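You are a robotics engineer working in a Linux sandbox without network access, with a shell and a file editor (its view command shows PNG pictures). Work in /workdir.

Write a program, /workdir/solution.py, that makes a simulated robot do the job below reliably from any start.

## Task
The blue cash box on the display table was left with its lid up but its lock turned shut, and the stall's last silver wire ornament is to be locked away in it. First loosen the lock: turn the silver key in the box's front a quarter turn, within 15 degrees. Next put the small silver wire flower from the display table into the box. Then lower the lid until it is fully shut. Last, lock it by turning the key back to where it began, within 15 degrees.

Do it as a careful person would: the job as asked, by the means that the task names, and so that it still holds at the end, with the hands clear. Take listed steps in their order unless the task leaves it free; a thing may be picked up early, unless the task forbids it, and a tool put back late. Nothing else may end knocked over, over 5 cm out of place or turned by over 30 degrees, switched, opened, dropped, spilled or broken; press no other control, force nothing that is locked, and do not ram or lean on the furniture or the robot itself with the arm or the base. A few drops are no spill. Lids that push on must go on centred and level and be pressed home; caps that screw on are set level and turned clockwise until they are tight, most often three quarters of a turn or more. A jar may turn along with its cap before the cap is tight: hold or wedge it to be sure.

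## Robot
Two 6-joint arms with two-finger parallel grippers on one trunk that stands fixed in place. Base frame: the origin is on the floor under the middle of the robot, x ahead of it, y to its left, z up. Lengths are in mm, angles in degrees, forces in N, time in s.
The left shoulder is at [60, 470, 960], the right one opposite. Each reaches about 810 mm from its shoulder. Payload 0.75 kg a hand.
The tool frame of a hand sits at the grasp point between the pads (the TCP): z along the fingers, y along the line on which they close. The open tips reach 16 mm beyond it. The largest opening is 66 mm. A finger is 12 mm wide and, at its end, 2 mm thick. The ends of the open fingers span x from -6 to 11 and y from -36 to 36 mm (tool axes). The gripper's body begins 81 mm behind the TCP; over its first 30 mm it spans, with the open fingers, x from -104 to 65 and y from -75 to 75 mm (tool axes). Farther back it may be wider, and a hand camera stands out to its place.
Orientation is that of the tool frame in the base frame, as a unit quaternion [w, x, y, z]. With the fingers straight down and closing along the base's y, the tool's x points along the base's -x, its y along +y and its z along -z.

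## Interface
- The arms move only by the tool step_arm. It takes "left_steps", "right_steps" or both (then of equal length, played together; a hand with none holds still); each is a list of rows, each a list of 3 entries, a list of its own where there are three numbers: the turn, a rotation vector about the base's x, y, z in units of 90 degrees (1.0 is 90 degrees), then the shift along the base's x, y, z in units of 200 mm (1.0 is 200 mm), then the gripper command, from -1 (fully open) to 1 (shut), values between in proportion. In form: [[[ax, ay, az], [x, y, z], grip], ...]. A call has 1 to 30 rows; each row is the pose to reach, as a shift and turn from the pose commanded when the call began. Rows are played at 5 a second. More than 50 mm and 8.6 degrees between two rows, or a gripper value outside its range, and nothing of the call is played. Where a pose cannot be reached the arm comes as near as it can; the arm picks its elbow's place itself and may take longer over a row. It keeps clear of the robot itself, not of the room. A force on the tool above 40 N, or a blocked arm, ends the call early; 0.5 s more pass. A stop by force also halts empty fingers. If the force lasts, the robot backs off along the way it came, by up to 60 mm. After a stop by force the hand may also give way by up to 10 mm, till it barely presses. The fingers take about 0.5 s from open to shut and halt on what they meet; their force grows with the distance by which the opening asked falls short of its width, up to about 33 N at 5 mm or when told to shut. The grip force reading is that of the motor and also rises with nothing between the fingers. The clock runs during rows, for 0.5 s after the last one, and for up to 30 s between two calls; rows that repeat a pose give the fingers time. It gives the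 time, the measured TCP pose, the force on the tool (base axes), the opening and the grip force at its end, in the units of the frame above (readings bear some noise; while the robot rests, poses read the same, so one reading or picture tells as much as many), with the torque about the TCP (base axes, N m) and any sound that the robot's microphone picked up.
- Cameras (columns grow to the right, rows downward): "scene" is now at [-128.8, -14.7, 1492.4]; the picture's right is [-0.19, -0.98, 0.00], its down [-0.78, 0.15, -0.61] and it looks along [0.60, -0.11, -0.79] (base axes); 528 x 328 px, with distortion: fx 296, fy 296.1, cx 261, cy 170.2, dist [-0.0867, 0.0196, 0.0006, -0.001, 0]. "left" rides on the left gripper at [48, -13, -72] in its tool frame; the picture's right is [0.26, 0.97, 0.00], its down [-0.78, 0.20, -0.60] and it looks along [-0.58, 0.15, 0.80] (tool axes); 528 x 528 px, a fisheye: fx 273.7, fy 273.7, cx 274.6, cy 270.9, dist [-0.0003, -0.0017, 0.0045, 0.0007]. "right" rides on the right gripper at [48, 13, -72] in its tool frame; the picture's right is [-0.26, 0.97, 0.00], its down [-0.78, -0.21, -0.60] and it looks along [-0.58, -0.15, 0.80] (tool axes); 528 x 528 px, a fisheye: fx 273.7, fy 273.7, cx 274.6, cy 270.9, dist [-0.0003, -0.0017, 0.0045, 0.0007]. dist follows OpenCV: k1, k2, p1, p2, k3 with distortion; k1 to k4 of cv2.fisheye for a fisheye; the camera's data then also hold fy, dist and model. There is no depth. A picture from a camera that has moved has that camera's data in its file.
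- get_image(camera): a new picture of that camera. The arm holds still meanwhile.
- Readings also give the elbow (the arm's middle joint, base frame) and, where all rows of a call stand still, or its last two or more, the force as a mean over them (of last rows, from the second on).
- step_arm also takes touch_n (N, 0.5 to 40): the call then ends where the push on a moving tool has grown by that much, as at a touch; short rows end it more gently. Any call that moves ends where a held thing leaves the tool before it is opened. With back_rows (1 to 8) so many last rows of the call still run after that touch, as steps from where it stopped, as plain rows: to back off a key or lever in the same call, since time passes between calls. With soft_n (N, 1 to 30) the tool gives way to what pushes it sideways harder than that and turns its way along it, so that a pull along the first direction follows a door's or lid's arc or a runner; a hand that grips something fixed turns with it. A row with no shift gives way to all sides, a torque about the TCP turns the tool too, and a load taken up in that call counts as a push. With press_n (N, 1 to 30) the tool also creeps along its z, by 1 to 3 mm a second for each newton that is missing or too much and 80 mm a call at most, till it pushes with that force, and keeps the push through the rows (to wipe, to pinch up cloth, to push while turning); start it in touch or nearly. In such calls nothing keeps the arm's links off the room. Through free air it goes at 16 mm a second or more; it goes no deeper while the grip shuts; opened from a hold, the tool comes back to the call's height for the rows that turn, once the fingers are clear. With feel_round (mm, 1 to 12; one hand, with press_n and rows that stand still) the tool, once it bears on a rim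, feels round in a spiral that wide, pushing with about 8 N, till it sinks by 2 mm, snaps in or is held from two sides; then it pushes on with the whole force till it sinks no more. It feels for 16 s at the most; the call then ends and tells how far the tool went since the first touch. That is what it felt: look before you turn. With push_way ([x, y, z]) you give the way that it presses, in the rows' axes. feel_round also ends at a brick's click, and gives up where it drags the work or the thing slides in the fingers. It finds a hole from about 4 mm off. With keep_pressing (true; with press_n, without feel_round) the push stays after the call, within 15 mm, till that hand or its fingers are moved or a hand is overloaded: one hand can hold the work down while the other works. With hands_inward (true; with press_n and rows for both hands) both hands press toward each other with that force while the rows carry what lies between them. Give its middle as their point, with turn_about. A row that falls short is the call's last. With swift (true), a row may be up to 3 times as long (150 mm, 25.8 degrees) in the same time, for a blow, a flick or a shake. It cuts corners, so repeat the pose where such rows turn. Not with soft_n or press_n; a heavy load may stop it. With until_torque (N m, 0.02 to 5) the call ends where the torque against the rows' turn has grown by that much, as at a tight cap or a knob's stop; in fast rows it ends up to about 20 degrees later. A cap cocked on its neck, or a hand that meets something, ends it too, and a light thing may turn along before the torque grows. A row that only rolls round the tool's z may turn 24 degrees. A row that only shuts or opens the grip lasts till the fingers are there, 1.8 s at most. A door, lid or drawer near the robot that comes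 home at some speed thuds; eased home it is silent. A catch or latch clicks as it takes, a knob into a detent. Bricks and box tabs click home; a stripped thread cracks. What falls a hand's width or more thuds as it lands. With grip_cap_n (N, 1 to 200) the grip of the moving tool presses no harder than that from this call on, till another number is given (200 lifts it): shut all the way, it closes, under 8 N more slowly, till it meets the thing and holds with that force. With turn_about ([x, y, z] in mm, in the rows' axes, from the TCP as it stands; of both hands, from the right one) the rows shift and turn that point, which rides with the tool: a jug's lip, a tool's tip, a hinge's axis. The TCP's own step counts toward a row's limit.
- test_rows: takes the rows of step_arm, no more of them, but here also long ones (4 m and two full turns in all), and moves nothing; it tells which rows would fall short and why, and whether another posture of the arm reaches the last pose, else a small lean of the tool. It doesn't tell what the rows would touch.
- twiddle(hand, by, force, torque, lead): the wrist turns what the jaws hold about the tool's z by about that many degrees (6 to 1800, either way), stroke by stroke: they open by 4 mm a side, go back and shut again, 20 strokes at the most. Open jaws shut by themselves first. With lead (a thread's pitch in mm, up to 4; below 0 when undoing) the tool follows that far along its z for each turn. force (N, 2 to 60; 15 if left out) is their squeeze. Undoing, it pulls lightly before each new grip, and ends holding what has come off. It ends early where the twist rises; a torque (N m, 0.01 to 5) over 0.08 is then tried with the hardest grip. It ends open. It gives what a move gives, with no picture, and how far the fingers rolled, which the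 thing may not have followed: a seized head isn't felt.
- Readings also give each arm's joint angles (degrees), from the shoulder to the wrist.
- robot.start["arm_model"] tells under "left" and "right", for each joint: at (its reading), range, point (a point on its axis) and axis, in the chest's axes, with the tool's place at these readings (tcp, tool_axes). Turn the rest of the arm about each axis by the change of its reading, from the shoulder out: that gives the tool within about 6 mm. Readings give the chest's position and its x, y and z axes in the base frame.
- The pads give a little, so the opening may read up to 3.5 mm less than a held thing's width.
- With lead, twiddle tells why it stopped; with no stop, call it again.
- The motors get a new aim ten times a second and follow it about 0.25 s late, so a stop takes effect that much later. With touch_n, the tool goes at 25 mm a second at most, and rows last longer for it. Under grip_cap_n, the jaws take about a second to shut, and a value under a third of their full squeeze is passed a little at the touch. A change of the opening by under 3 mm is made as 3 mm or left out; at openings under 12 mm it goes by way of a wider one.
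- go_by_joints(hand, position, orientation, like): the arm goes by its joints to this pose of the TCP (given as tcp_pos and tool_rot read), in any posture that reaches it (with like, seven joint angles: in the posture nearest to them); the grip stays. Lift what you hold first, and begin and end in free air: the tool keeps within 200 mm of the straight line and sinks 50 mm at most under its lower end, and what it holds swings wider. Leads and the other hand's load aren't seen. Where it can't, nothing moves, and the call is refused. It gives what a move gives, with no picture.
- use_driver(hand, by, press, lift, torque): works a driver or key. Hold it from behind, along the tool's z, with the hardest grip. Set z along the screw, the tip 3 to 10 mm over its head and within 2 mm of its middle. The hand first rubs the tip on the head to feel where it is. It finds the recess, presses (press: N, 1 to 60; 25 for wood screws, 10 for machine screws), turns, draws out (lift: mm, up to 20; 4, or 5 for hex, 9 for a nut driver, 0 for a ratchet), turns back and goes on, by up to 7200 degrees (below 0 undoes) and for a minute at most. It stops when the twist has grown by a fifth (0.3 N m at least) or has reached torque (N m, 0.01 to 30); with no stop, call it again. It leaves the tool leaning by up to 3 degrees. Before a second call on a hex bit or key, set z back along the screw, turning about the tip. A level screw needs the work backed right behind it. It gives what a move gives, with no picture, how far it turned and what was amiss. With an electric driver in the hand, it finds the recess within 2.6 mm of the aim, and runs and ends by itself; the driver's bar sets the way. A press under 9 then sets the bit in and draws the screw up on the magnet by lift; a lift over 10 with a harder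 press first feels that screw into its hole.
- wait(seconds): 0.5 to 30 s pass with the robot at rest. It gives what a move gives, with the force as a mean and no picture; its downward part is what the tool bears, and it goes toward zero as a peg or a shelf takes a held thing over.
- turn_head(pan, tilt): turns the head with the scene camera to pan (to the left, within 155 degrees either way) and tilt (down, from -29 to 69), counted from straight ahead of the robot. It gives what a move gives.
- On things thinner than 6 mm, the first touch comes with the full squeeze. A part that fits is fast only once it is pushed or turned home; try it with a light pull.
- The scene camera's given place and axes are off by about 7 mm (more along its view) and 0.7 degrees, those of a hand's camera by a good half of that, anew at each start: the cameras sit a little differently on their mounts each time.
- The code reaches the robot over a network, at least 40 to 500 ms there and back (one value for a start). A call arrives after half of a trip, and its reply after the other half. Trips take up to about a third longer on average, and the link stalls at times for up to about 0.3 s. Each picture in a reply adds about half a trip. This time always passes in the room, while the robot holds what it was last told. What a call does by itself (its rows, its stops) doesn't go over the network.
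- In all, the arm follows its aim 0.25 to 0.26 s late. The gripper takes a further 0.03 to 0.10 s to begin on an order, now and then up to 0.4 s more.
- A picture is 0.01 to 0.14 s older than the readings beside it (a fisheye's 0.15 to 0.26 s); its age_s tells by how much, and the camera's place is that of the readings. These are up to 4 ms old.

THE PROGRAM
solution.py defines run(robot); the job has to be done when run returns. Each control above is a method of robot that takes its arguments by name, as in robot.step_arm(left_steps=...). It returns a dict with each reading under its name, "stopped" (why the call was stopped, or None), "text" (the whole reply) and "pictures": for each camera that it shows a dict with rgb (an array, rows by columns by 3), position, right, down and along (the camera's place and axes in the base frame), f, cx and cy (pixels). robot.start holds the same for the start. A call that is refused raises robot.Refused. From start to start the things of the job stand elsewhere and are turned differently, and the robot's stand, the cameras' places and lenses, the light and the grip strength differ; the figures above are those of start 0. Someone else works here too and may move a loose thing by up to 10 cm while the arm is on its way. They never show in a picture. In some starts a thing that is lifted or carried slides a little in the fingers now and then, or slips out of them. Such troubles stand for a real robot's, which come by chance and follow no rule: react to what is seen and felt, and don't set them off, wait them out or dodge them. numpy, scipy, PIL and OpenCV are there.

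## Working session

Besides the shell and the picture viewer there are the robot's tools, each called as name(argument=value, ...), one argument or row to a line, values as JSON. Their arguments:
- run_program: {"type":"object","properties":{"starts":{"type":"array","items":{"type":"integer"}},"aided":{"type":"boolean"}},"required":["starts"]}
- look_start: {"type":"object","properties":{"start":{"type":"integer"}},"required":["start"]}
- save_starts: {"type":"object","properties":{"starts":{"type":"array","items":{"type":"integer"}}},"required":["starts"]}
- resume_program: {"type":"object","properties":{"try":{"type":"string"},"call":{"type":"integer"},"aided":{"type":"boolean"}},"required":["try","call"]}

Start 0 reads:
time: 0.0
left_tcp_pos: [269.3, 107.8, 1072.3]
left_tool_rot: [-0.003, 0.001, 1.0, 0.005]
left_force: [-0.5, -0.1, 0.1]
left_moment: [0.01, 0.02, 0.01]
left_gripper_width: 66.0
left_grasp_force: 0.1
left_joint angles: [60.0, 12.5, 0.0, 71.4, 0.1, 96.9, 59.8]
left_elbow: [122.0, 363.9, 1239.9]
right_tcp_pos: [277.9, -82.9, 1072.5]
right_tool_rot: [-0.004, 0.0, 1.0, -0.006]
right_force: [0.0, -0.1, -0.5]
right_moment: [0.03, -0.02, -0.01]
right_gripper_width: 66.0
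right_grasp_force: 0.0
right_joint angles: [60.6, 18.3, 0.0, 62.9, 0.0, 99.6, 60.6]
right_elbow: [134.0, -339.0, 1225.9]
chest position: [0.1, 0.0, 960.0]
chest axes: [[1.0, -0.0002, 0.0], [0.0002, 1.0, 0.0], [0.0, 0.0, 1.0]]
head pan, tilt: [-10.7, 52.5]
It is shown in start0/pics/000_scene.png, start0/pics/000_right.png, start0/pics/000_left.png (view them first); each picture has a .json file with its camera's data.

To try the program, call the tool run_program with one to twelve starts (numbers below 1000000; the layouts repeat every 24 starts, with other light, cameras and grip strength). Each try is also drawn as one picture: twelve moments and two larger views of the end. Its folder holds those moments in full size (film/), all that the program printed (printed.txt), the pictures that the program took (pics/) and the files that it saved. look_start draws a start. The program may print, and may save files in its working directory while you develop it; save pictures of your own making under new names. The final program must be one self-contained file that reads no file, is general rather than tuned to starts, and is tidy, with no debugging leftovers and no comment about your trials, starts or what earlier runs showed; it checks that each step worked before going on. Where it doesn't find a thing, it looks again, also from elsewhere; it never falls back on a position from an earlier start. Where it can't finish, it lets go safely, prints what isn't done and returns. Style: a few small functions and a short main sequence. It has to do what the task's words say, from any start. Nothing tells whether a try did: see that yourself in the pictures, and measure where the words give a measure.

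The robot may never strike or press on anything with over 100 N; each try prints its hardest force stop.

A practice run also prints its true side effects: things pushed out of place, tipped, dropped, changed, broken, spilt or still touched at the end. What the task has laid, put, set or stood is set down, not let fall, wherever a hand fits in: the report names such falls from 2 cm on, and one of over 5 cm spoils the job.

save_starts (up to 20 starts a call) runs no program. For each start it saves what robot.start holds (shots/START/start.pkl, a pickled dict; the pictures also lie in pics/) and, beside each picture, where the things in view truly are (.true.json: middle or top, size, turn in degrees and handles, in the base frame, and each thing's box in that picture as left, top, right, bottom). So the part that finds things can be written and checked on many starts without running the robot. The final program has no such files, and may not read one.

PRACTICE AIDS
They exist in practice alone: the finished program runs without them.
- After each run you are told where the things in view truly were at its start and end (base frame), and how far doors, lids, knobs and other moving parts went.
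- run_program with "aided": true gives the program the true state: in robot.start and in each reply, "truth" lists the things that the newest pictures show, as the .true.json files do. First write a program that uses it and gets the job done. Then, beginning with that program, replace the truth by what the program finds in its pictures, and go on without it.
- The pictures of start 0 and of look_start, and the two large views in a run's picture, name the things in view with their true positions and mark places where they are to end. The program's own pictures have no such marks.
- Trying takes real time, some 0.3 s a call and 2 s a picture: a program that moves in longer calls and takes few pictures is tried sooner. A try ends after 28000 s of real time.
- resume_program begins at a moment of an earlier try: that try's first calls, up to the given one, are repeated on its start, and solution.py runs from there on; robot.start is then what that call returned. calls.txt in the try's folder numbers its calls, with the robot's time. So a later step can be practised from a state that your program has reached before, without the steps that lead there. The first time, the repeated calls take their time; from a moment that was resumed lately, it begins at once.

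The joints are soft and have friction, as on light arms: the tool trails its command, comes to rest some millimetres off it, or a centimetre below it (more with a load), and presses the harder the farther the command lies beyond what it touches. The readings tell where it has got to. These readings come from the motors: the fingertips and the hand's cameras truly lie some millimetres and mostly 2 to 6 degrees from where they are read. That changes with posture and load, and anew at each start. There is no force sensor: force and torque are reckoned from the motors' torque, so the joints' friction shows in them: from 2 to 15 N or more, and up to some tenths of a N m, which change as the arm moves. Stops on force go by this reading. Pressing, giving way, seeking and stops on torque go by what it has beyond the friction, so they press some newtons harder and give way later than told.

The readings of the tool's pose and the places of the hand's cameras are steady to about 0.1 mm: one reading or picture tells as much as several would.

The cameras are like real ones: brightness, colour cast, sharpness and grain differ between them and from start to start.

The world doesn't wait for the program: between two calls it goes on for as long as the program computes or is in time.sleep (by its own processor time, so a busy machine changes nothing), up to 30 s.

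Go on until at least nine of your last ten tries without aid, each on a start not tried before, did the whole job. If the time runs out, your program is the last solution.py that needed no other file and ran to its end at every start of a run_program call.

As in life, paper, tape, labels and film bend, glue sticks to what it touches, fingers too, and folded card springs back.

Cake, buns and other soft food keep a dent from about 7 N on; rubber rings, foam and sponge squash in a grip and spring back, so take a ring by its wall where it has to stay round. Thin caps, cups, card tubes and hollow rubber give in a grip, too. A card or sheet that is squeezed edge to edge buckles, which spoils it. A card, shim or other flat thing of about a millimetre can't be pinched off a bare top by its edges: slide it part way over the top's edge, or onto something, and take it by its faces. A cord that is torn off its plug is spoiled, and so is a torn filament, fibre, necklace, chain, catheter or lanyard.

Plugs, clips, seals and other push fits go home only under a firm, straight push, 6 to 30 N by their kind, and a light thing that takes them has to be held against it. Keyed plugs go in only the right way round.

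```bash
cd /workdir; ls -laR . | head -50; cat start0/pics/*.json; nproc; python3 -V
```

```text
.:
total 16
drwxr-xr-x  4 agent agent 4096 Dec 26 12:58 .
drwxr-xr-x 22 root  root  4096 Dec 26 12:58 ..
drwxr-xr-x  2 agent agent 4096 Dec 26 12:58 pics
drwxr-xr-x  3 agent agent 4096 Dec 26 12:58 start0

./pics:
total 8
drwxr-xr-x 2 agent agent 4096 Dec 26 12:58 .
drwxr-xr-x 4 agent agent 4096 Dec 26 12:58 ..

./start0:
total 12
drwxr-xr-x 3 agent agent 4096 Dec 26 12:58 .
drwxr-xr-x 4 agent agent 4096 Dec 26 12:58 ..
drwxr-xr-x 2 agent agent 4096 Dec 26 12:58 pics

./start0/pics:
total 1048
drwxr-xr-x 2 agent agent   4096 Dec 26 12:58 .
drwxr-xr-x 3 agent agent   4096 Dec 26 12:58 ..
-rw-r--r-- 1 agent agent    268 Jan  1  1970 000_left.json
-rw-r--r-- 1 agent agent 404550 Jan  1  1970 000_left.png
-rw-r--r-- 1 agent agent    274 Jan  1  1970 000_right.json
-rw-r--r-- 1 agent agent 362056 Jan  1  1970 000_right.png
-rw-r--r-- 1 agent agent    275 Jan  1  1970 000_scene.json
-rw-r--r-- 1 agent agent 280412 Jan  1  1970 000_scene.png
{"position": [221.7, 94.3, 1145.1], "right": [-0.2545, 0.967, 0.0122], "down": [0.78, 0.1978, 0.5939], "along": [0.5718, 0.1607, -0.8045], "f": 273.7, "cx": 274.6, "cy": 270.9, "fy": 273.7, "dist": [-0.0003, -0.0017, 0.0045, 0.0007], "model": "fisheye", "age_s": 0.23}{"position": [230.5, -69.8, 1144.8], "right": [0.2551, 0.9669, -0.0136], "down": [0.7796, -0.1974, 0.5944], "along": [0.572, -0.1623, -0.8041], "f": 273.7, "cx": 274.6, "cy": 270.9, "fy": 273.7, "dist": [-0.0003, -0.0017, 0.0045, 0.0007], "model": "fisheye", "age_s": 0.188}{"position": [-128.8, -14.7, 1492.4], "right": [-0.1859, -0.9826, 0.0], "down": [-0.7793, 0.1475, -0.609], "along": [0.5984, -0.1132, -0.7932], "f": 296.0, "cx": 261.0, "cy": 170.2, "fy": 296.1, "dist": [-0.0867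, 0.0196, 0.0006, -0.001, 0], "model": "radial", "age_s": 0.038}2
Python 3.13.15
```

View /workdir/start0/pics/000_scene.png

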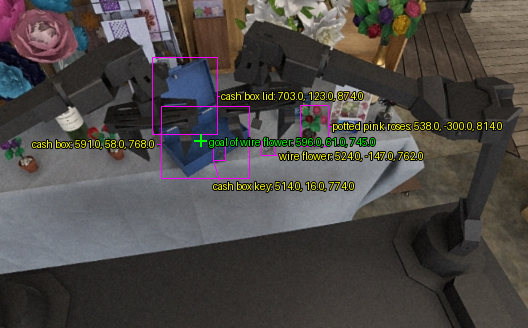

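View /workdir/start0/pics/000_right.png

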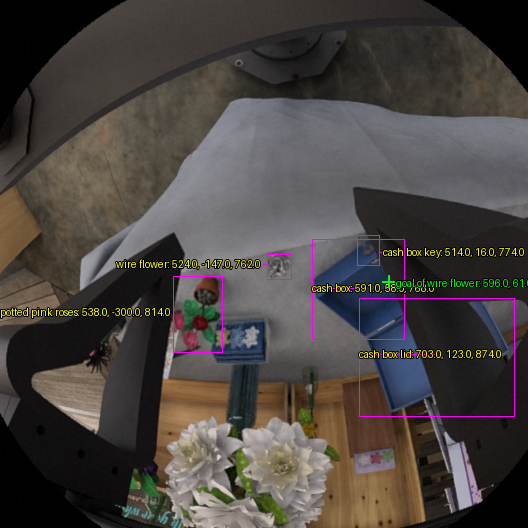

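View /workdir/start0/pics/000_left.png

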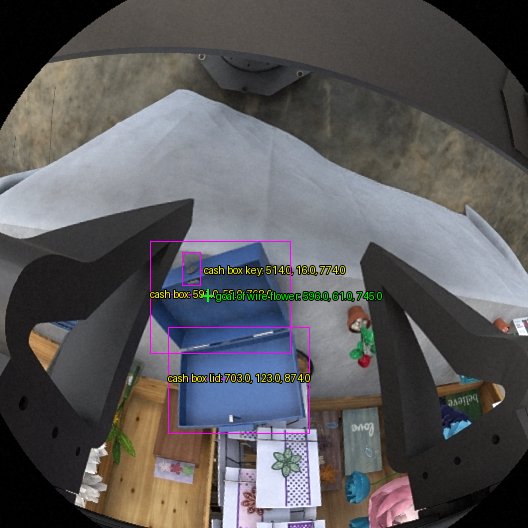

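save_starts(
  starts=[0,1,2,3,4,5,6,7,8,9,10,11,12,13,14,15,16,17,18,19],
)

```text
shots/0: start.pkl, pics/000_scene.true.json, pics/000_right.true.json, pics/000_left.true.json
shots/1: start.pkl, pics/000_scene.true.json, pics/000_right.true.json, pics/000_left.true.json
shots/2: start.pkl, pics/000_scene.true.json, pics/000_right.true.json, pics/000_left.true.json
shots/3: start.pkl, pics/000_scene.true.json, pics/000_right.true.json, pics/000_left.true.json
shots/4: start.pkl, pics/000_scene.true.json, pics/000_right.true.json, pics/000_left.true.json
shots/5: start.pkl, pics/000_scene.true.json, pics/000_right.true.json, pics/000_left.true.json
shots/6: start.pkl, pics/000_scene.true.json, pics/000_right.true.json, pics/000_left.true.json
shots/7: start.pkl, pics/000_scene.true.json, pics/000_right.true.json, pics/000_left.true.json
shots/8: start.pkl, pics/000_scene.true.json, pics/000_right.true.json, pics/000_left.true.json
shots/9: start.pkl, pics/000_scene.true.json, pics/000_right.true.json, pics/000_left.true.json
shots/10: start.pkl, pics/000_scene.true.json, pics/000_right.true.json, pics/000_left.true.json
shots/11: start.pkl, pics/000_scene.true.json, pics/000_right.true.json, pics/000_left.true.json
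shots/12: start.pkl, pics/000_scene.true.json, pics/000_right.true.json, pics/000_left.true.json
shots/13: start.pkl, pics/000_scene.true.json, pics/000_right.true.json, pics/000_left.true.json
shots/14: start.pkl, pics/000_scene.true.json, pics/000_right.true.json, pics/000_left.true.json
shots/15: start.pkl, pics/000_scene.true.json, pics/000_right.true.json, pics/000_left.true.json
shots/16: start.pkl, pics/000_scene.true.json, pics/000_right.true.json, pics/000_left.true.json
shots/17: start.pkl, pics/000_scene.true.json, pics/000_right.true.json, pics/000_left.true.json
shots/18: start.pkl, pics/000_scene.true.json, pics/000_right.true.json, pics/000_left.true.json
shots/19: start.pkl, pics/000_scene.true.json, pics/000_right.true.json, pics/000_left.true.json
```

look_start(
  start=1,
)

```text
time: 0.0
left_tcp_pos: [304.4, 181.9, 1112.2]
left_tool_rot: [-0.003, 0.0, 1.0, 0.004]
left_force: [0.9, 0.3, 0.9]
left_moment: [0.01, -0.02, 0.03]
left_gripper_width: 66.1
left_grasp_force: 0.1
left_joint angles: [49.7, 5.1, 0.0, 73.7, 0.0, 101.9, 49.7]
left_elbow: [115.9, 405.0, 1254.2]
right_tcp_pos: [270.5, -104.3, 1073.0]
right_tool_rot: [-0.003, -0.001, 1.0, -0.005]
right_force: [1.0, 0.6, 0.8]
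right_moment: [-0.02, 0.06, 0.0]
right_gripper_width: 66.1
right_grasp_force: 0.1
right_joint angles: [60.1, 13.2, 0.0, 70.3, 0.0, 97.3, 60.0]
right_elbow: [123.0, -360.9, 1239.1]
chest position: [0.0, -0.0, 959.9]
chest axes: [[1.0, 0.0, 0.0], [0.0, 1.0, 0.0], [0.0, 0.0, 1.0]]
head pan, tilt: [15.4, 38.0]
pictures: runs/002_start1/pics/000_scene.png, runs/002_start1/pics/000_right.png, runs/002_start1/pics/000_left.png
```

save_starts(
  starts=[20,21,22,23,24,25,26,27],
)

```text
shots/20: start.pkl, pics/000_scene.true.json, pics/000_right.true.json, pics/000_left.true.json
shots/21: start.pkl, pics/000_scene.true.json, pics/000_right.true.json, pics/000_left.true.json
shots/22: start.pkl, pics/000_scene.true.json, pics/000_right.true.json, pics/000_left.true.json
shots/23: start.pkl, pics/000_scene.true.json, pics/000_right.true.json, pics/000_left.true.json
shots/24: start.pkl, pics/000_scene.true.json, pics/000_right.true.json, pics/000_left.true.json
shots/25: start.pkl, pics/000_scene.true.json, pics/000_right.true.json, pics/000_left.true.json
shots/26: start.pkl, pics/000_scene.true.json, pics/000_right.true.json, pics/000_left.true.json
shots/27: start.pkl, pics/000_scene.true.json, pics/000_right.true.json, pics/000_left.true.json
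```

```bash
cd /workdir; ls shots/0 shots/0/pics; cat shots/0/pics/000_scene.true.json; echo; cat shots/0/pics/000_left.true.json; python3 -c "
import pickle
d=pickle.load(open('shots/0/start.pkl','rb'))
for k,v in d.items():
    if k=='pictures':
        for c,p in v.items(): print(c,{a:(b if a!='rgb' else b.shape) for a,b in p.items()})
    else: print(k,':',v)
"
```

```text
shots/0:
pics
start.pkl

shots/0/pics:
000_left.json
000_left.png
000_left.true.json
000_right.json
000_right.png
000_right.true.json
000_scene.json
000_scene.png
000_scene.true.json
{"time_s": 0.0, "things": [{"name": "cash box key", "centre": [514.0, 16.0, 774.0], "handles": [[498.0, 4.0, 770.0]], "moves": "turns", "axis": [-0.86, -0.5, 0.0], "pivot": [518.0, 16.0, 770.0], "now": 0.0, "shut_open": [0.0, 90.0], "box": [213, 145, 225, 160]}, {"name": "wire flower", "centre": [524.0, -147.0, 762.0], "size": [51.0, 42.0, 44.0], "yaw": 106.0, "tilt": 0, "foot_top_z": [740.0, 784.0], "box": [261, 141, 275, 155]}, {"name": "cash box", "centre": [591.0, 58.0, 768.0], "size": [250.0, 176.0, 56.0], "yaw": -60.0, "tilt": 0, "foot_top_z": [740.0, 796.0], "box": [161, 106, 249, 178]}, {"name": "cash box lid", "centre": [703.0, 123.0, 874.0], "handles": [[710.0, 127.0, 964.0]], "moves": "turns", "axis": [-0.5, 0.86, 0.0], "pivot": [665.0, 101.0, 794.0], "now": 105.0, "shut_open": [0.0, 105.0], "box": [152, 57, 217, 134]}, {"name": "potted pink roses", "centre": [538.0, -300.0, 814.0], "size": [88.0, 69.0, 148.0], "yaw": -90.0, "tilt": 0, "foot_top_z": [740.0, 888.0], "box": [300, 105, 328, 146]}]}
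{"time_s": 0.0, "things": [{"name": "cash box key", "centre": [514.0, 16.0, 774.0], "handles": [[498.0, 4.0, 770.0]], "moves": "turns", "axis": [-0.86, -0.5, 0.0], "pivot": [518.0, 16.0, 770.0], "now": 0.0, "shut_open": [0.0, 90.0], "box": [182, 252, 200, 285]}, {"name": "wire flower", "centre": [524.0, -147.0, 762.0], "size": [51.0, 42.0, 44.0], "yaw": 106.0, "tilt": 0, "foot_top_z": [740.0, 784.0]}, {"name": "cash box", "centre": [591.0, 58.0, 768.0], "size": [250.0, 176.0, 56.0], "yaw": -60.0, "tilt": 0, "foot_top_z": [740.0, 796.0], "box": [150, 241, 290, 353]}, {"name": "cash box lid", "centre": [703.0, 123.0, 874.0], "handles": [[710.0, 127.0, 964.0]], "moves": "turns", "axis": [-0.5, 0.86, 0.0], "pivot": [665.0, 101.0, 794.0], "now": 105.0, "shut_open": [0.0, 105.0], "box": [168, 327, 309, 433]}, {"name": "potted pink roses", "centre": [538.0, -300.0, 814.0], "size": [88.0, 69.0, 148.0], "yaw": -90.0, "tilt": 0, "foot_top_z": [740.0, 888.0]}]}stopped : None
text : time: 0.0
left_tcp_pos: [269.3, 107.8, 1072.3]
left_tool_rot: [-0.003, 0.001, 1.0, 0.005]
left_force: [-0.5, -0.1, 0.1]
left_moment: [0.01, 0.02, 0.01]
left_gripper_width: 66.0
left_grasp_force: 0.1
left_joint angles: [60.0, 12.5, 0.0, 71.4, 0.1, 96.9, 59.8]
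left_elbow: [122.0, 363.9, 1239.9]
right_tcp_pos: [277.9, -82.9, 1072.5]
right_tool_rot: [-0.004, 0.0, 1.0, -0.006]
right_force: [0.0, -0.1, -0.5]
right_moment: [0.03, -0.02, -0.01]
right_gripper_width: 66.0
right_grasp_force: 0.0
right_joint angles: [60.6, 18.3, 0.0, 62.9, 0.0, 99.6, 60.6]
right_elbow: [134.0, -339.0, 1225.9]
chest position: [0.1, 0.0, 960.0]
chest axes: [[1.0, -0.0002, 0.0], [0.0002, 1.0, 0.0], [0.0, 0.0, 1.0]]
head pan, tilt: [-10.7, 52.5]
time : 0.0
left_tcp_pos : [269.3, 107.8, 1072.3]
left_tool_rot : [-0.003, 0.001, 1.0, 0.005]
left_force : [-0.5, -0.1, 0.1]
left_moment : [0.01, 0.02, 0.01]
left_gripper_width : 66.0
left_grasp_force : 0.1
left_joint angles : [60.0, 12.5, 0.0, 71.4, 0.1, 96.9, 59.8]
left_elbow : [122.0, 363.9, 1239.9]
right_tcp_pos : [277.9, -82.9, 1072.5]
right_tool_rot : [-0.004, 0.0, 1.0, -0.006]
right_force : [0.0, -0.1, -0.5]
right_moment : [0.03, -0.02, -0.01]
right_gripper_width : 66.0
right_grasp_force : 0.0
right_joint angles : [60.6, 18.3, 0.0, 62.9, 0.0, 99.6, 60.6]
right_elbow : [134.0, -339.0, 1225.9]
chest position : [0.1, 0.0, 960.0]
chest axes : [[1.0, -0.0002, 0.0], [0.0002, 1.0, 0.0], [0.0, 0.0, 1.0]]
head pan, tilt : [-10.7, 52.5]
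scene {'position': array([-128.8,  -14.7, 1492.4]), 'right': array([-0.1859, -0.9826,  0.    ]), 'down': array([-0.7793,  0.1475, -0.609 ]), 'along': array([ 0.5984, -0.1132, -0.7932]), 'f': 296.0, 'cx': 261.0, 'cy': 170.2, 'fy': 296.1, 'dist': array([-0.0867,  0.0196,  0.0006, -0.001 ,  0.    ]), 'model': 'radial', 'age_s': 0.038, 'rgb': (328, 528, 3)}
right {'position': array([ 230.5,  -69.8, 1144.8]), 'right': array([ 0.2551,  0.9669, -0.0136]), 'down': array([ 0.7796, -0.1974,  0.5944]), 'along': array([ 0.572 , -0.1623, -0.8041]), 'f': 273.7, 'cx': 274.6, 'cy': 270.9, 'fy': 273.7, 'dist': array([-0.0003, -0.0017,  0.0045,  0.0007]), 'model': 'fisheye', 'age_s': 0.188, 'rgb': (528, 528, 3)}
left {'position': array([ 221.7,   94.3, 1145.1]), 'right': array([-0.2545,  0.967 ,  0.0122]), 'down': array([0.78  , 0.1978, 0.5939]), 'along': array([ 0.5718,  0.1607, -0.8045]), 'f': 273.7, 'cx': 274.6, 'cy': 270.9, 'fy': 273.7, 'dist': array([-0.0003, -0.0017,  0.0045,  0.0007]), 'model': 'fisheye', 'age_s': 0.23, 'rgb': (528, 528, 3)}
arm_model : {'left': {'at': [59.95, 12.45, 0.0, 71.44, 0.08, 96.9, 59.8], 'range': [[-175.0, 175.0], [-104.0, 70.0], [0.0, 0.0], [2.0, 178.0], [-175.0, 175.0], [-105.0, 126.0], [-175.0, 175.0]], 'point': [[60.0, 470.0, -48.0], [60.0, 470.0, 0.0], [60.0, 470.0, 0.0], [121.5, 363.7, 280.1], [221.1, 191.5, 301.4], [270.9, 105.5, 312.0], [270.0, 106.6, 207.3]], 'axis': [[0.0, 0.0, -1.0], [0.8656, 0.5007, 0.0], [0.0, 0.0, 0.0], [0.8656, 0.5007, 0.0], [-0.4979, 0.8607, -0.1064], [0.8657, 0.5006, -0.0014], [0.0081, -0.0112, 0.9999]], 'slides': [False, False, False, False, False, False, False], 'tcp': [269.3, 107.7, 112.3], 'tool_axes': [[-1.0, 0.0021, 0.0074], [0.0021, 0.9999, 0.0112], [-0.0073, 0.0112, -0.9999]]}, 'right': {'at': [60.63, 18.28, 0.0,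 62.88, 0.05, 99.64, 60.59], 'range': [[-175.0, 175.0], [-104.0, 70.0], [0.0, 0.0], [2.0, 178.0], [-175.0, 175.0], [-105.0, 126.0], [-175.0, 175.0]], 'point': [[60.0, -470.0, -48.1], [60.0, -470.0, 0.0], [60.0, -470.0, 0.0], [133.9, -338.7, 266.2], [230.8, -166.5, 296.9], [279.3, -80.4, 312.3], [278.5, -81.6, 207.5]], 'axis': [[0.0, 0.0, 1.0], [-0.8715, 0.4905, 0.0], [0.0, 0.0, 0.0], [-0.8715, 0.4905, 0.0], [0.4846, 0.8611, 0.1537], [-0.8715, 0.4903, 0.0008], [-0.0076, -0.0117, -0.9999]], 'slides': [False, False, False, False, False, False, False], 'tcp': [277.8, -82.7, 112.6], 'tool_axes': [[-1.0, 0.0, 0.0068], [-0.0001, 0.9999, -0.0117], [-0.0068, -0.0117, -0.9999]]}}
```

```bash
cd /workdir; cat > show_truth.py <<'E'
import json,glob,pickle
for s in range(28):
    T={}
    for c in ['scene','left','right']:
        for t in json.load(open(f'shots/{s}/pics/000_{c}.true.json'))['things']:
            T.setdefault(t['name'],t)
    d=pickle.load(open(f'shots/{s}/start.pkl','rb'))
    b=T['cash box'];k=T['cash box key'];f=T.get('wire flower');l=T['cash box lid']
    print(s,'box',b['centre'],b['size'],b['yaw'],b['foot_top_z'],'| key',k['pivot'],k['handles'],k['axis'],k['now'],k['shut_open'],'\n    flower',f and (f['centre'],f['size'],f['yaw']),'| lid',l['now'],l['pivot'],l['handles'],[ (n,T[n]['centre']) for n in T if n not in('cash box','cash box key','wire flower','cash box lid')], d['head pan, tilt'], d['pictures']['scene']['position'])
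E
python3 show_truth.py
```

```text
0 box [591.0, 58.0, 768.0] [250.0, 176.0, 56.0] -60.0 [740.0, 796.0] | key [518.0, 16.0, 770.0] [[498.0, 4.0, 770.0]] [-0.86, -0.5, 0.0] 0.0 [0.0, 90.0] 
    flower ([524.0, -147.0, 762.0], [51.0, 42.0, 44.0], 106.0) | lid 105.0 [665.0, 101.0, 794.0] [[710.0, 127.0, 964.0]] [('potted pink roses', [538.0, -300.0, 814.0])] [-10.7, 52.5] [-128.8  -14.7 1492.4]
1 box [569.0, 124.0, 768.0] [250.0, 176.0, 56.0] -80.0 [740.0, 796.0] | key [485.0, 109.0, 770.0] [[463.0, 106.0, 770.0]] [-0.99, -0.17, 0.0] 0.0 [0.0, 90.0] 
    flower ([526.0, -170.0, 762.0], [51.0, 42.0, 44.0], 5.0) | lid 105.0 [653.0, 138.0, 794.0] [[704.0, 146.0, 964.0]] [('potted pink roses', [538.0, -250.0, 814.0])] [15.4, 38.0] [-117.5   24.6 1514.3]
2 box [586.0, 95.0, 768.0] [250.0, 176.0, 56.0] -70.0 [740.0, 796.0] | key [506.0, 66.0, 770.0] [[484.0, 58.0, 770.0]] [-0.94, -0.34, 0.0] 0.0 [0.0, 90.0] 
    flower ([587.0, -133.0, 762.0], [51.0, 42.0, 44.0], 22.0) | lid 105.0 [666.0, 124.0, 794.0] [[714.0, 142.0, 964.0]] [('potted pink roses', [538.0, -250.0, 814.0])] [9.3, 47.7] [-123.6   13.6 1499.2]
3 box [582.0, 60.0, 768.0] [250.0, 176.0, 56.0] -66.0 [740.0, 796.0] | key [504.0, 26.0, 770.0] [[483.0, 17.0, 770.0]] [-0.92, -0.4, 0.0] 0.0 [0.0, 90.0] 
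    flower ([533.0, -164.0, 762.0], [51.0, 42.0, 44.0], 12.0) | lid 105.0 [660.0, 94.0, 794.0] [[707.0, 115.0, 964.0]] [] [-2.0, 45.4] [-120.4   -3.  1502.6]
4 box [582.0, 74.0, 768.0] [250.0, 176.0, 56.0] -80.0 [740.0, 796.0] | key [498.0, 59.0, 770.0] [[476.0, 55.0, 770.0]] [-0.98, -0.18, 0.0] 0.0 [0.0, 90.0] 
    flower ([554.0, -190.0, 762.0], [51.0, 42.0, 44.0], -104.0) | lid 105.0 [666.0, 89.0, 794.0] [[717.0, 98.0, 964.0]] [('potted scarlet roses', [585.0, 359.0, 813.0]), ('green flower card', [775.0, 239.0, 1019.0]), ('big colourful bouquet', [722.0, 498.0, 1005.0]), ('purple flower card', [775.0, 239.0, 1220.0]), ('pink flower card', [799.0, 181.0, 1107.0])] [9.7, 53.6] [-129.8   13.2 1490.8]
5 box [586.0, 145.0, 768.0] [250.0, 176.0, 56.0] -70.0 [740.0, 796.0] | key [506.0, 116.0, 770.0] [[484.0, 108.0, 770.0]] [-0.94, -0.34, 0.0] 0.0 [0.0, 90.0] 
    flower ([620.0, -60.0, 762.0], [51.0, 42.0, 44.0], 110.0) | lid 105.0 [666.0, 174.0, 794.0] [[714.0, 192.0, 964.0]] [('potted pink roses', [538.0, -200.0, 814.0])] [-1.6, 38.2] [-114.4   -2.4 1514. ]Traceback (most recent call last):
  File "/workdir/show_truth.py", line 8, in <module>
    b=T['cash box'];k=T['cash box key'];f=T.get('wire flower');l=T['cash box lid']
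                      ~^^^^^^^^^^^^^^^^
KeyError: 'cash box key'
```

```bash
cd /workdir; mkdir -p view; python3 -c "
from PIL import Image
for k in range(2):
    W=Image.new('RGB',(528*3,328*4))
    for i in range(12):
        W.paste(Image.open(f'shots/{k*12+i}/pics/000_scene.png'),((i%3)*528,(i//3)*328))
    W.save(f'view/scenes{k}.png')
"
```

```text
(no output)
```

```bash
cd /workdir; cat > show_truth.py <<'E'
import json,glob,pickle
for s in range(28):
    T={}
    for c in ['scene','left','right']:
        for t in json.load(open(f'shots/{s}/pics/000_{c}.true.json'))['things']:
            T.setdefault(t['name'],t)
    d=pickle.load(open(f'shots/{s}/start.pkl','rb'))
    b=T['cash box'];k=T.get('cash box key');f=T.get('wire flower');l=T['cash box lid']
    print(s,'box',b['centre'],b['size'],b['yaw'],b['foot_top_z'],'| key',k and (k['pivot'],k['handles'],k['now'],k['shut_open']),'\n    flower',f and (f['centre'],f['size'],f['yaw']),'| lid',l['now'],[ (n,T[n]['centre']) for n in T if n not in('cash box','cash box key','wire flower','cash box lid')], d['head pan, tilt'])
E
python3 show_truth.py
```

```text
0 box [591.0, 58.0, 768.0] [250.0, 176.0, 56.0] -60.0 [740.0, 796.0] | key ([518.0, 16.0, 770.0], [[498.0, 4.0, 770.0]], 0.0, [0.0, 90.0]) 
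    flower ([524.0, -147.0, 762.0], [51.0, 42.0, 44.0], 106.0) | lid 105.0 [('potted pink roses', [538.0, -300.0, 814.0])] [-10.7, 52.5]
1 box [569.0, 124.0, 768.0] [250.0, 176.0, 56.0] -80.0 [740.0, 796.0] | key ([485.0, 109.0, 770.0], [[463.0, 106.0, 770.0]], 0.0, [0.0, 90.0]) 
    flower ([526.0, -170.0, 762.0], [51.0, 42.0, 44.0], 5.0) | lid 105.0 [('potted pink roses', [538.0, -250.0, 814.0])] [15.4, 38.0]
2 box [586.0, 95.0, 768.0] [250.0, 176.0, 56.0] -70.0 [740.0, 796.0] | key ([506.0, 66.0, 770.0], [[484.0, 58.0, 770.0]], 0.0, [0.0, 90.0]) 
    flower ([587.0, -133.0, 762.0], [51.0, 42.0, 44.0], 22.0) | lid 105.0 [('potted pink roses', [538.0, -250.0, 814.0])] [9.3, 47.7]
3 box [582.0, 60.0, 768.0] [250.0, 176.0, 56.0] -66.0 [740.0, 796.0] | key ([504.0, 26.0, 770.0], [[483.0, 17.0, 770.0]], 0.0, [0.0, 90.0]) 
    flower ([533.0, -164.0, 762.0], [51.0, 42.0, 44.0], 12.0) | lid 105.0 [] [-2.0, 45.4]
4 box [582.0, 74.0, 768.0] [250.0, 176.0, 56.0] -80.0 [740.0, 796.0] | key ([498.0, 59.0, 770.0], [[476.0, 55.0, 770.0]], 0.0, [0.0, 90.0]) 
    flower ([554.0, -190.0, 762.0], [51.0, 42.0, 44.0], -104.0) | lid 105.0 [('potted scarlet roses', [585.0, 359.0, 813.0]), ('green flower card', [775.0, 239.0, 1019.0]), ('big colourful bouquet', [722.0, 498.0, 1005.0]), ('purple flower card', [775.0, 239.0, 1220.0]), ('pink flower card', [799.0, 181.0, 1107.0])] [9.7, 53.6]
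5 box [586.0, 145.0, 768.0] [250.0, 176.0, 56.0] -70.0 [740.0, 796.0] | key ([506.0, 116.0, 770.0], [[484.0, 108.0, 770.0]], 0.0, [0.0, 90.0]) 
    flower ([620.0, -60.0, 762.0], [51.0, 42.0, 44.0], 110.0) | lid 105.0 [('potted pink roses', [538.0, -200.0, 814.0])] [-1.6, 38.2]
6 box [578.0, 87.0, 768.0] [250.0, 176.0, 56.0] -75.0 [740.0, 796.0] | key None 
    flower ([594.0, -158.0, 762.0], [51.0, 42.0, 44.0], 78.0) | lid 105.0 [('potted pink roses', [538.0, -250.0, 814.0])] [-11.9, 49.6]
7 box [586.0, 95.0, 768.0] [250.0, 176.0, 56.0] -70.0 [740.0, 796.0] | key ([506.0, 66.0, 770.0], [[484.0, 58.0, 770.0]], 0.0, [0.0, 90.0]) 
    flower ([588.0, -95.0, 762.0], [51.0, 42.0, 44.0], 151.0) | lid 105.0 [] [-4.0, 48.5]
8 box [586.0, 95.0, 768.0] [250.0, 176.0, 56.0] -70.0 [740.0, 796.0] | key ([506.0, 66.0, 770.0], [[484.0, 58.0, 770.0]], 0.0, [0.0, 90.0]) 
    flower ([569.0, -119.0, 762.0], [51.0, 42.0, 44.0], 74.0) | lid 105.0 [('potted pink roses', [538.0, -250.0, 814.0])] [16.7, 34.8]
9 box [593.0, 103.0, 768.0] [250.0, 176.0, 56.0] -72.0 [740.0, 796.0] | key None 
    flower ([559.0, -94.0, 762.0], [51.0, 42.0, 44.0], 92.0) | lid 105.0 [('potted pink roses', [538.0, -250.0, 814.0])] [-2.4, 34.7]
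10 box [586.0, 95.0, 768.0] [250.0, 176.0, 56.0] -70.0 [740.0, 796.0] | key ([506.0, 66.0, 770.0], [[484.0, 58.0, 770.0]], 0.0, [0.0, 90.0]) 
    flower ([524.0, -152.0, 762.0], [51.0, 42.0, 44.0], -94.0) | lid 105.0 [('potted pink roses', [538.0, -250.0, 814.0])] [4.8, 40.4]
11 box [586.0, 95.0, 768.0] [250.0, 176.0, 56.0] -70.0 [740.0, 796.0] | key ([506.0, 66.0, 770.0], [[484.0, 58.0, 770.0]], 0.0, [0.0, 90.0]) 
    flower ([527.0, -146.0, 762.0], [51.0, 42.0, 44.0], -79.0) | lid 105.0 [('potted pink roses', [538.0, -250.0, 814.0])] [-8.7, 48.8]
12 box [593.0, 110.0, 768.0] [250.0, 176.0, 56.0] -56.0 [740.0, 796.0] | key None 
    flower ([527.0, -147.0, 762.0], [51.0, 42.0, 44.0], 132.0) | lid 105.0 [('potted scarlet roses', [585.0, 409.0, 813.0]), ('potted pink roses', [538.0, -250.0, 814.0]), ('green flower card', [775.0, 289.0, 1019.0]), ('pink flower card', [799.0, 231.0, 1107.0]), ('purple flower card', [775.0, 289.0, 1220.0])] [12.3, 52.3]
13 box [586.0, 145.0, 768.0] [250.0, 176.0, 56.0] -70.0 [740.0, 796.0] | key ([506.0, 116.0, 770.0], [[484.0, 108.0, 770.0]], 0.0, [0.0, 90.0]) 
    flower ([557.0, -111.0, 762.0], [51.0, 42.0, 44.0], 89.0) | lid 105.0 [('potted scarlet roses', [585.0, 459.0, 813.0]), ('potted pink roses', [538.0, -200.0, 814.0]), ('green flower card', [775.0, 339.0, 1019.0])] [20.7, 44.7]
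14 box [586.0, 95.0, 768.0] [250.0, 176.0, 56.0] -70.0 [740.0, 796.0] | key ([506.0, 66.0, 770.0], [[484.0, 58.0, 770.0]], 0.0, [0.0, 90.0]) 
    flower ([564.0, -121.0, 762.0], [51.0, 42.0, 44.0], 132.0) | lid 105.0 [('potted pink roses', [538.0, -250.0, 814.0])] [23.2, 43.1]
15 box [586.0, 95.0, 768.0] [250.0, 176.0, 56.0] -70.0 [740.0, 796.0] | key ([506.0, 66.0, 770.0], [[484.0, 58.0, 770.0]], 0.0, [0.0, 90.0]) 
    flower ([542.0, -121.0, 762.0], [51.0, 42.0, 44.0], 11.0) | lid 105.0 [('potted pink roses', [538.0, -250.0, 814.0])] [13.5, 41.3]
16 box [568.0, 147.0, 768.0] [250.0, 176.0, 56.0] -78.0 [740.0, 796.0] | key None 
    flower ([530.0, -74.0, 762.0], [51.0, 42.0, 44.0], -66.0) | lid 105.0 [('potted pink roses', [538.0, -250.0, 814.0])] [26.9, 46.2]
17 box [586.0, 95.0, 768.0] [250.0, 176.0, 56.0] -70.0 [740.0, 796.0] | key ([506.0, 66.0, 770.0], [[484.0, 58.0, 770.0]], 0.0, [0.0, 90.0]) 
    flower ([528.0, -153.0, 762.0], [51.0, 42.0, 44.0], 118.0) | lid 105.0 [('potted pink roses', [538.0, -250.0, 814.0])] [14.6, 43.4]
18 box [586.0, 95.0, 768.0] [250.0, 176.0, 56.0] -70.0 [740.0, 796.0] | key ([506.0, 66.0, 770.0], [[484.0, 58.0, 770.0]], 0.0, [0.0, 90.0]) 
    flower ([597.0, -115.0, 762.0], [51.0, 42.0, 44.0], 16.0) | lid 105.0 [('potted pink roses', [538.0, -250.0, 814.0])] [12.7, 39.0]
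19 box [582.0, 155.0, 768.0] [250.0, 176.0, 56.0] -66.0 [740.0, 796.0] | key ([505.0, 120.0, 770.0], [[484.0, 110.0, 770.0]], 0.0, [0.0, 90.0]) 
    flower ([569.0, -99.0, 762.0], [51.0, 42.0, 44.0], 92.0) | lid 105.0 [('potted pink roses', [538.0, -200.0, 814.0])] [16.5, 38.9]
20 box [586.0, 128.0, 768.0] [250.0, 176.0, 56.0] -60.0 [740.0, 796.0] | key ([512.0, 86.0, 770.0], [[492.0, 75.0, 770.0]], 0.0, [0.0, 90.0]) 
    flower ([539.0, -134.0, 762.0], [51.0, 42.0, 44.0], 61.0) | lid 105.0 [('potted pink roses', [538.0, -250.0, 814.0])] [23.2, 46.4]
21 box [574.0, 109.0, 768.0] [250.0, 176.0, 56.0] -76.0 [740.0, 796.0] | key ([492.0, 89.0, 770.0], [[469.0, 83.0, 770.0]], 0.0, [0.0, 90.0]) 
    flower ([552.0, -86.0, 762.0], [51.0, 42.0, 44.0], -30.0) | lid 105.0 [('potted pink roses', [538.0, -200.0, 814.0])] [1.5, 39.7]
22 box [586.0, 145.0, 768.0] [250.0, 176.0, 56.0] -70.0 [740.0, 796.0] | key None 
    flower ([592.0, -64.0, 762.0], [51.0, 42.0, 44.0], -63.0) | lid 105.0 [('potted pink roses', [538.0, -200.0, 814.0]), ('potted scarlet roses', [585.0, 459.0, 813.0]), ('green flower card', [775.0, 339.0, 1019.0])] [8.2, 46.0]
23 box [641.0, 97.0, 768.0] [250.0, 176.0, 56.0] -57.0 [740.0, 796.0] | key ([570.0, 51.0, 770.0], [[551.0, 38.0, 770.0]], 0.0, [0.0, 90.0]) 
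    flower ([609.0, -102.0, 762.0], [51.0, 42.0, 44.0], -111.0) | lid 105.0 [] [9.8, 34.2]
24 box [591.0, 58.0, 768.0] [250.0, 176.0, 56.0] -60.0 [740.0, 796.0] | key ([518.0, 16.0, 770.0], [[498.0, 4.0, 770.0]], 0.0, [0.0, 90.0]) 
    flower ([524.0, -147.0, 762.0], [51.0, 42.0, 44.0], 106.0) | lid 105.0 [('potted pink roses', [538.0, -300.0, 814.0])] [-8.9, 54.1]
25 box [569.0, 124.0, 768.0] [250.0, 176.0, 56.0] -80.0 [740.0, 796.0] | key ([485.0, 109.0, 770.0], [[463.0, 106.0, 770.0]], 0.0, [0.0, 90.0]) 
    flower ([526.0, -170.0, 762.0], [51.0, 42.0, 44.0], 5.0) | lid 105.0 [('potted pink roses', [538.0, -250.0, 814.0])] [-1.4, 34.2]
26 box [586.0, 95.0, 768.0] [250.0, 176.0, 56.0] -70.0 [740.0, 796.0] | key ([506.0, 66.0, 770.0], [[484.0, 58.0, 770.0]], 0.0, [0.0, 90.0]) 
    flower ([587.0, -133.0, 762.0], [51.0, 42.0, 44.0], 22.0) | lid 105.0 [('potted pink roses', [538.0, -250.0, 814.0])] [0.6, 43.0]
27 box [582.0, 60.0, 768.0] [250.0, 176.0, 56.0] -66.0 [740.0, 796.0] | key ([504.0, 26.0, 770.0], [[483.0, 17.0, 770.0]], 0.0, [0.0, 90.0]) 
    flower ([533.0, -164.0, 762.0], [51.0, 42.0, 44.0], 12.0) | lid 105.0 [] [-9.0, 37.5]
```

View /workdir/view/scenes0.png

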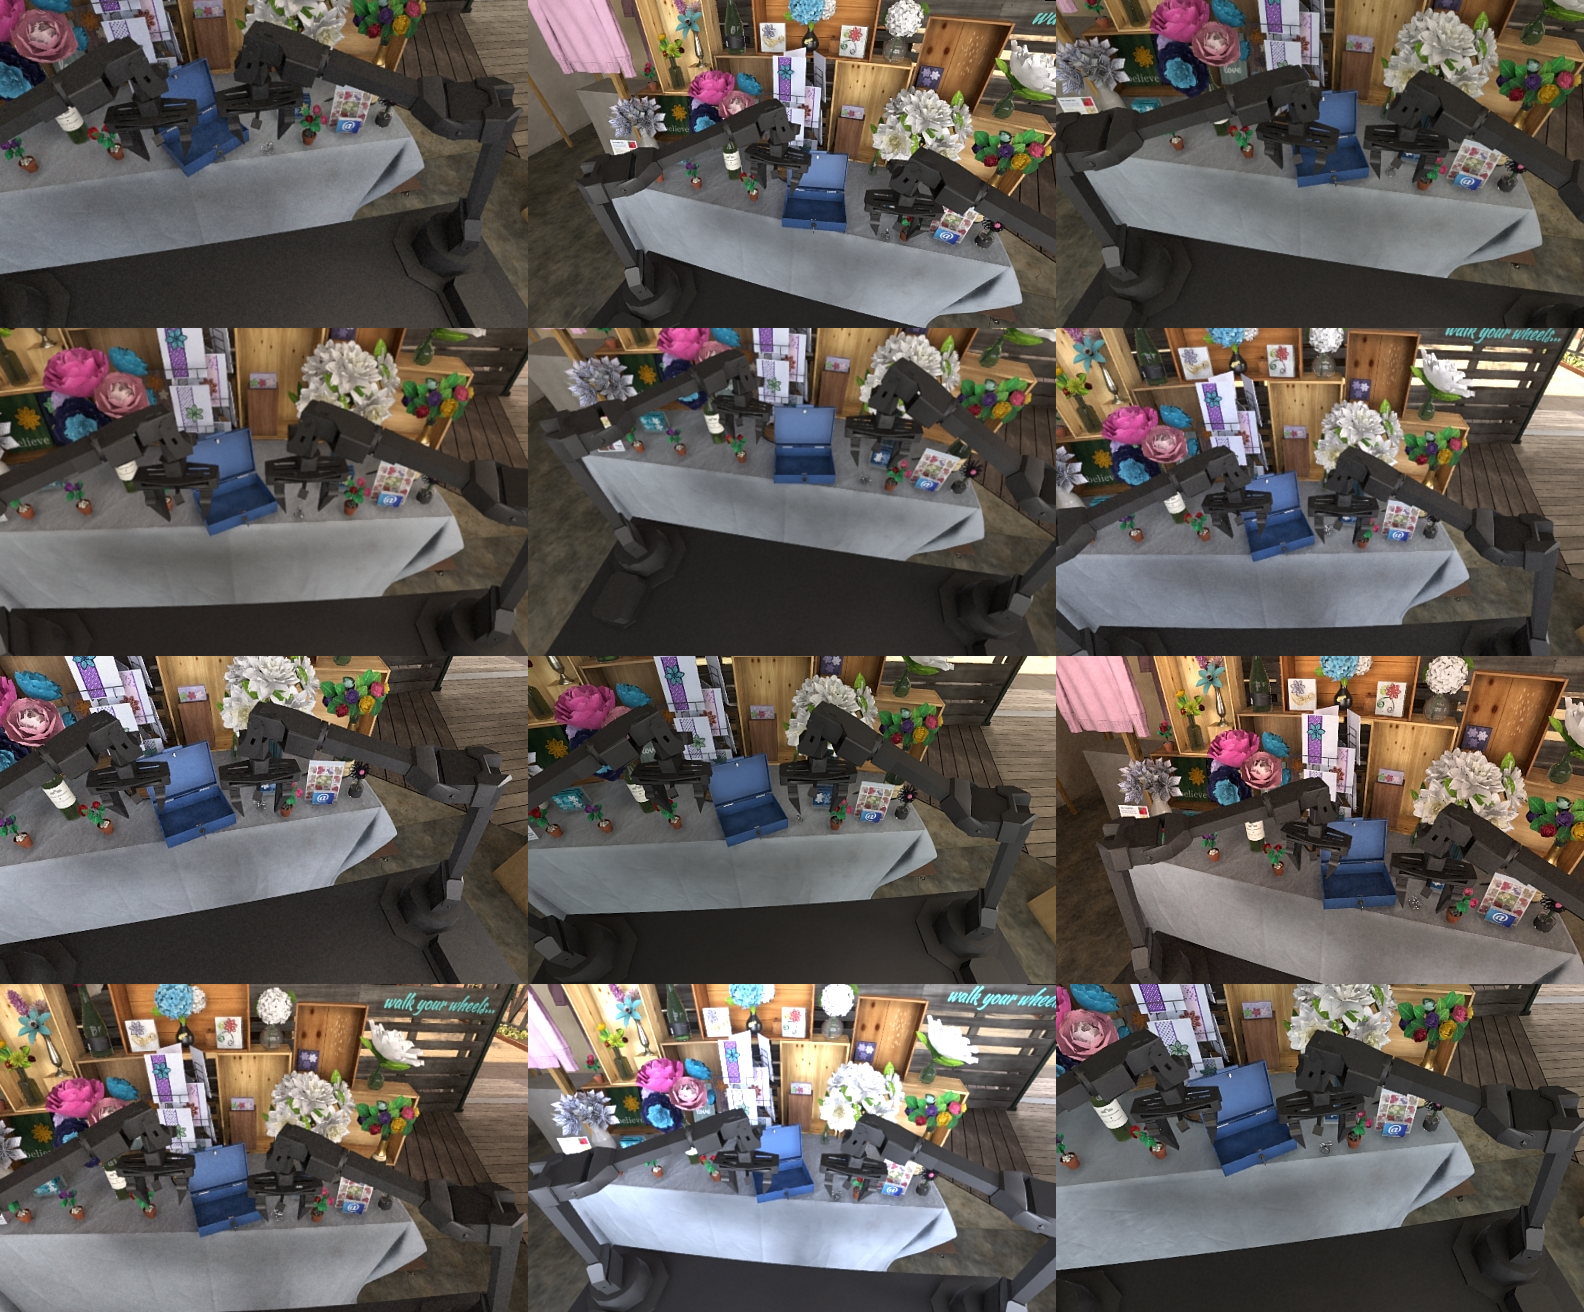

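View /workdir/view/scenes1.png

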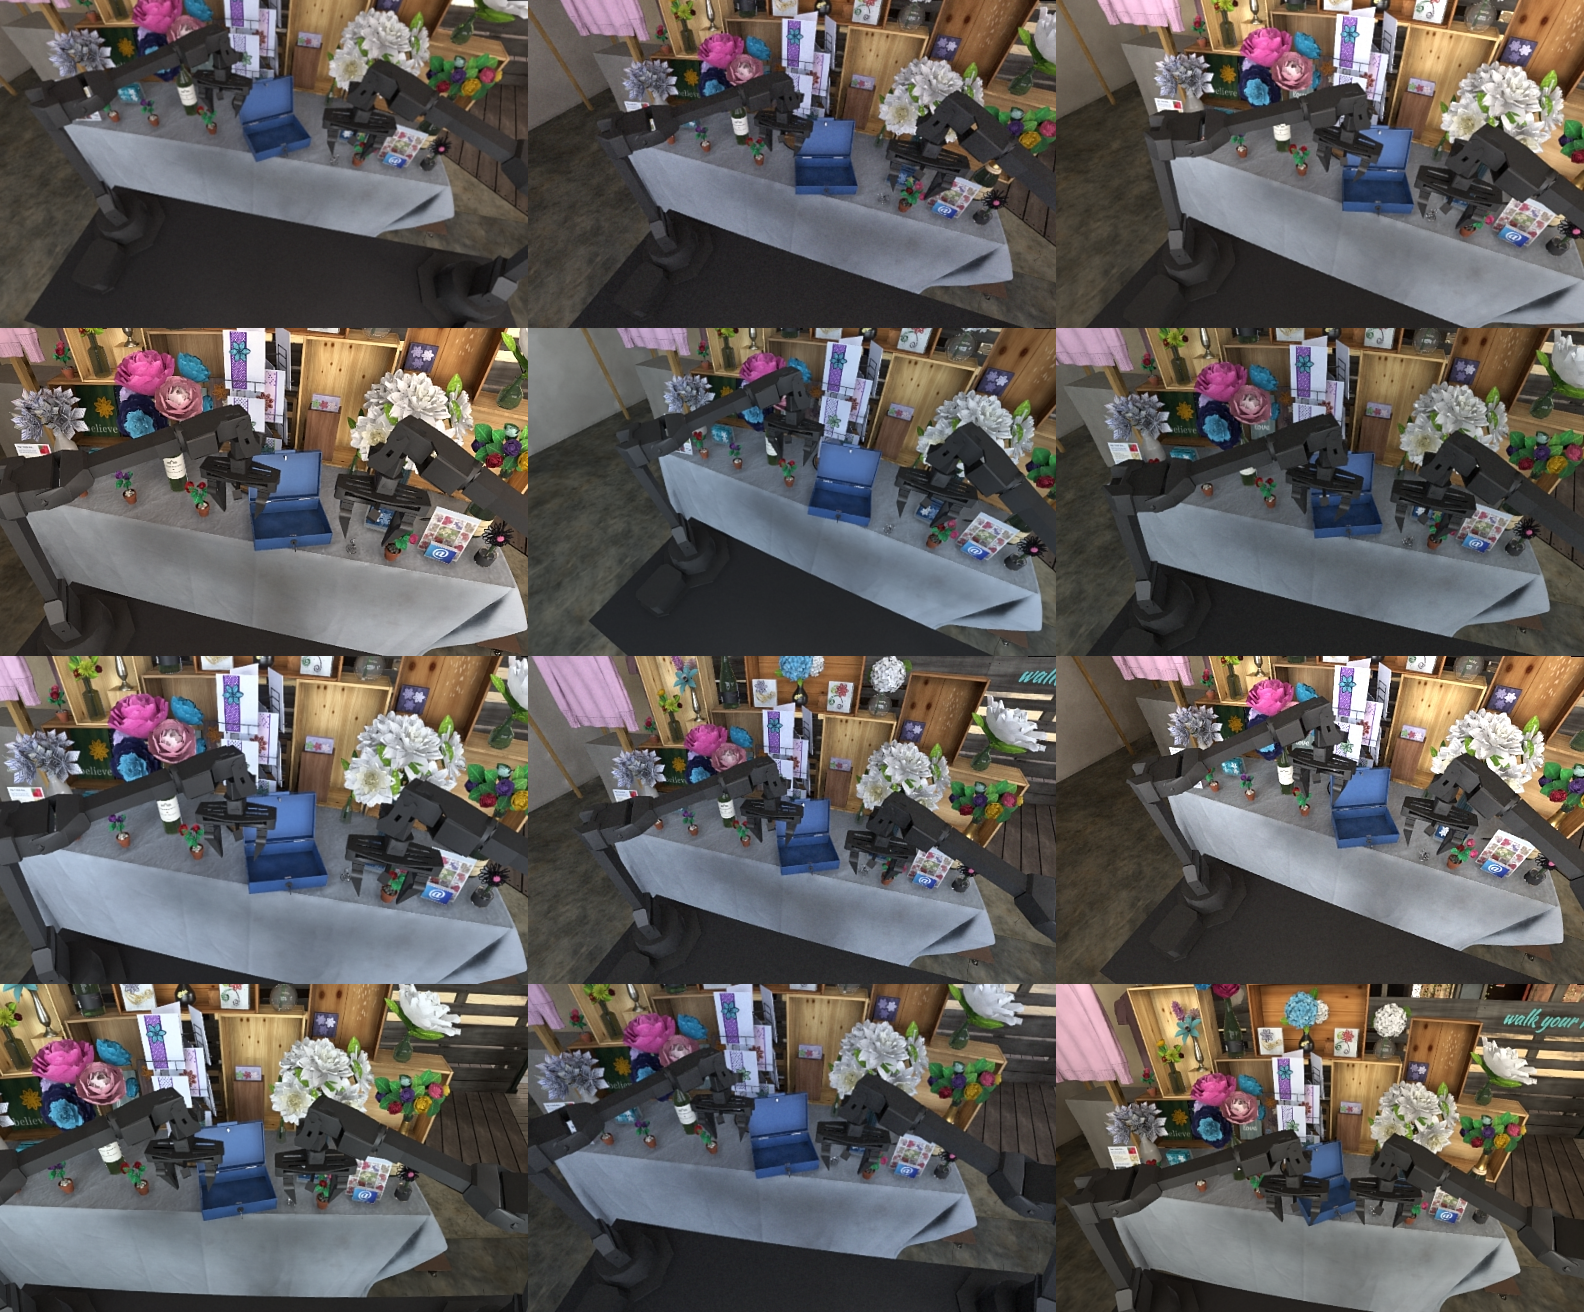

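```bash
cd /workdir; python3 -c "
from PIL import Image
W=Image.new('RGB',(1600,1200))
W.paste(Image.open('shots/1/pics/000_left.png').crop((150,200,350,450)).resize((800,1000),Image.LANCZOS),(0,0))
W.paste(Image.open('shots/15/pics/000_right.png').crop((180,170,400,420)).resize((800,1000),Image.LANCZOS),(800,0))
W.crop((0,0,1600,1000)).save('view/a.png')
"
```

```text
(no output)
```

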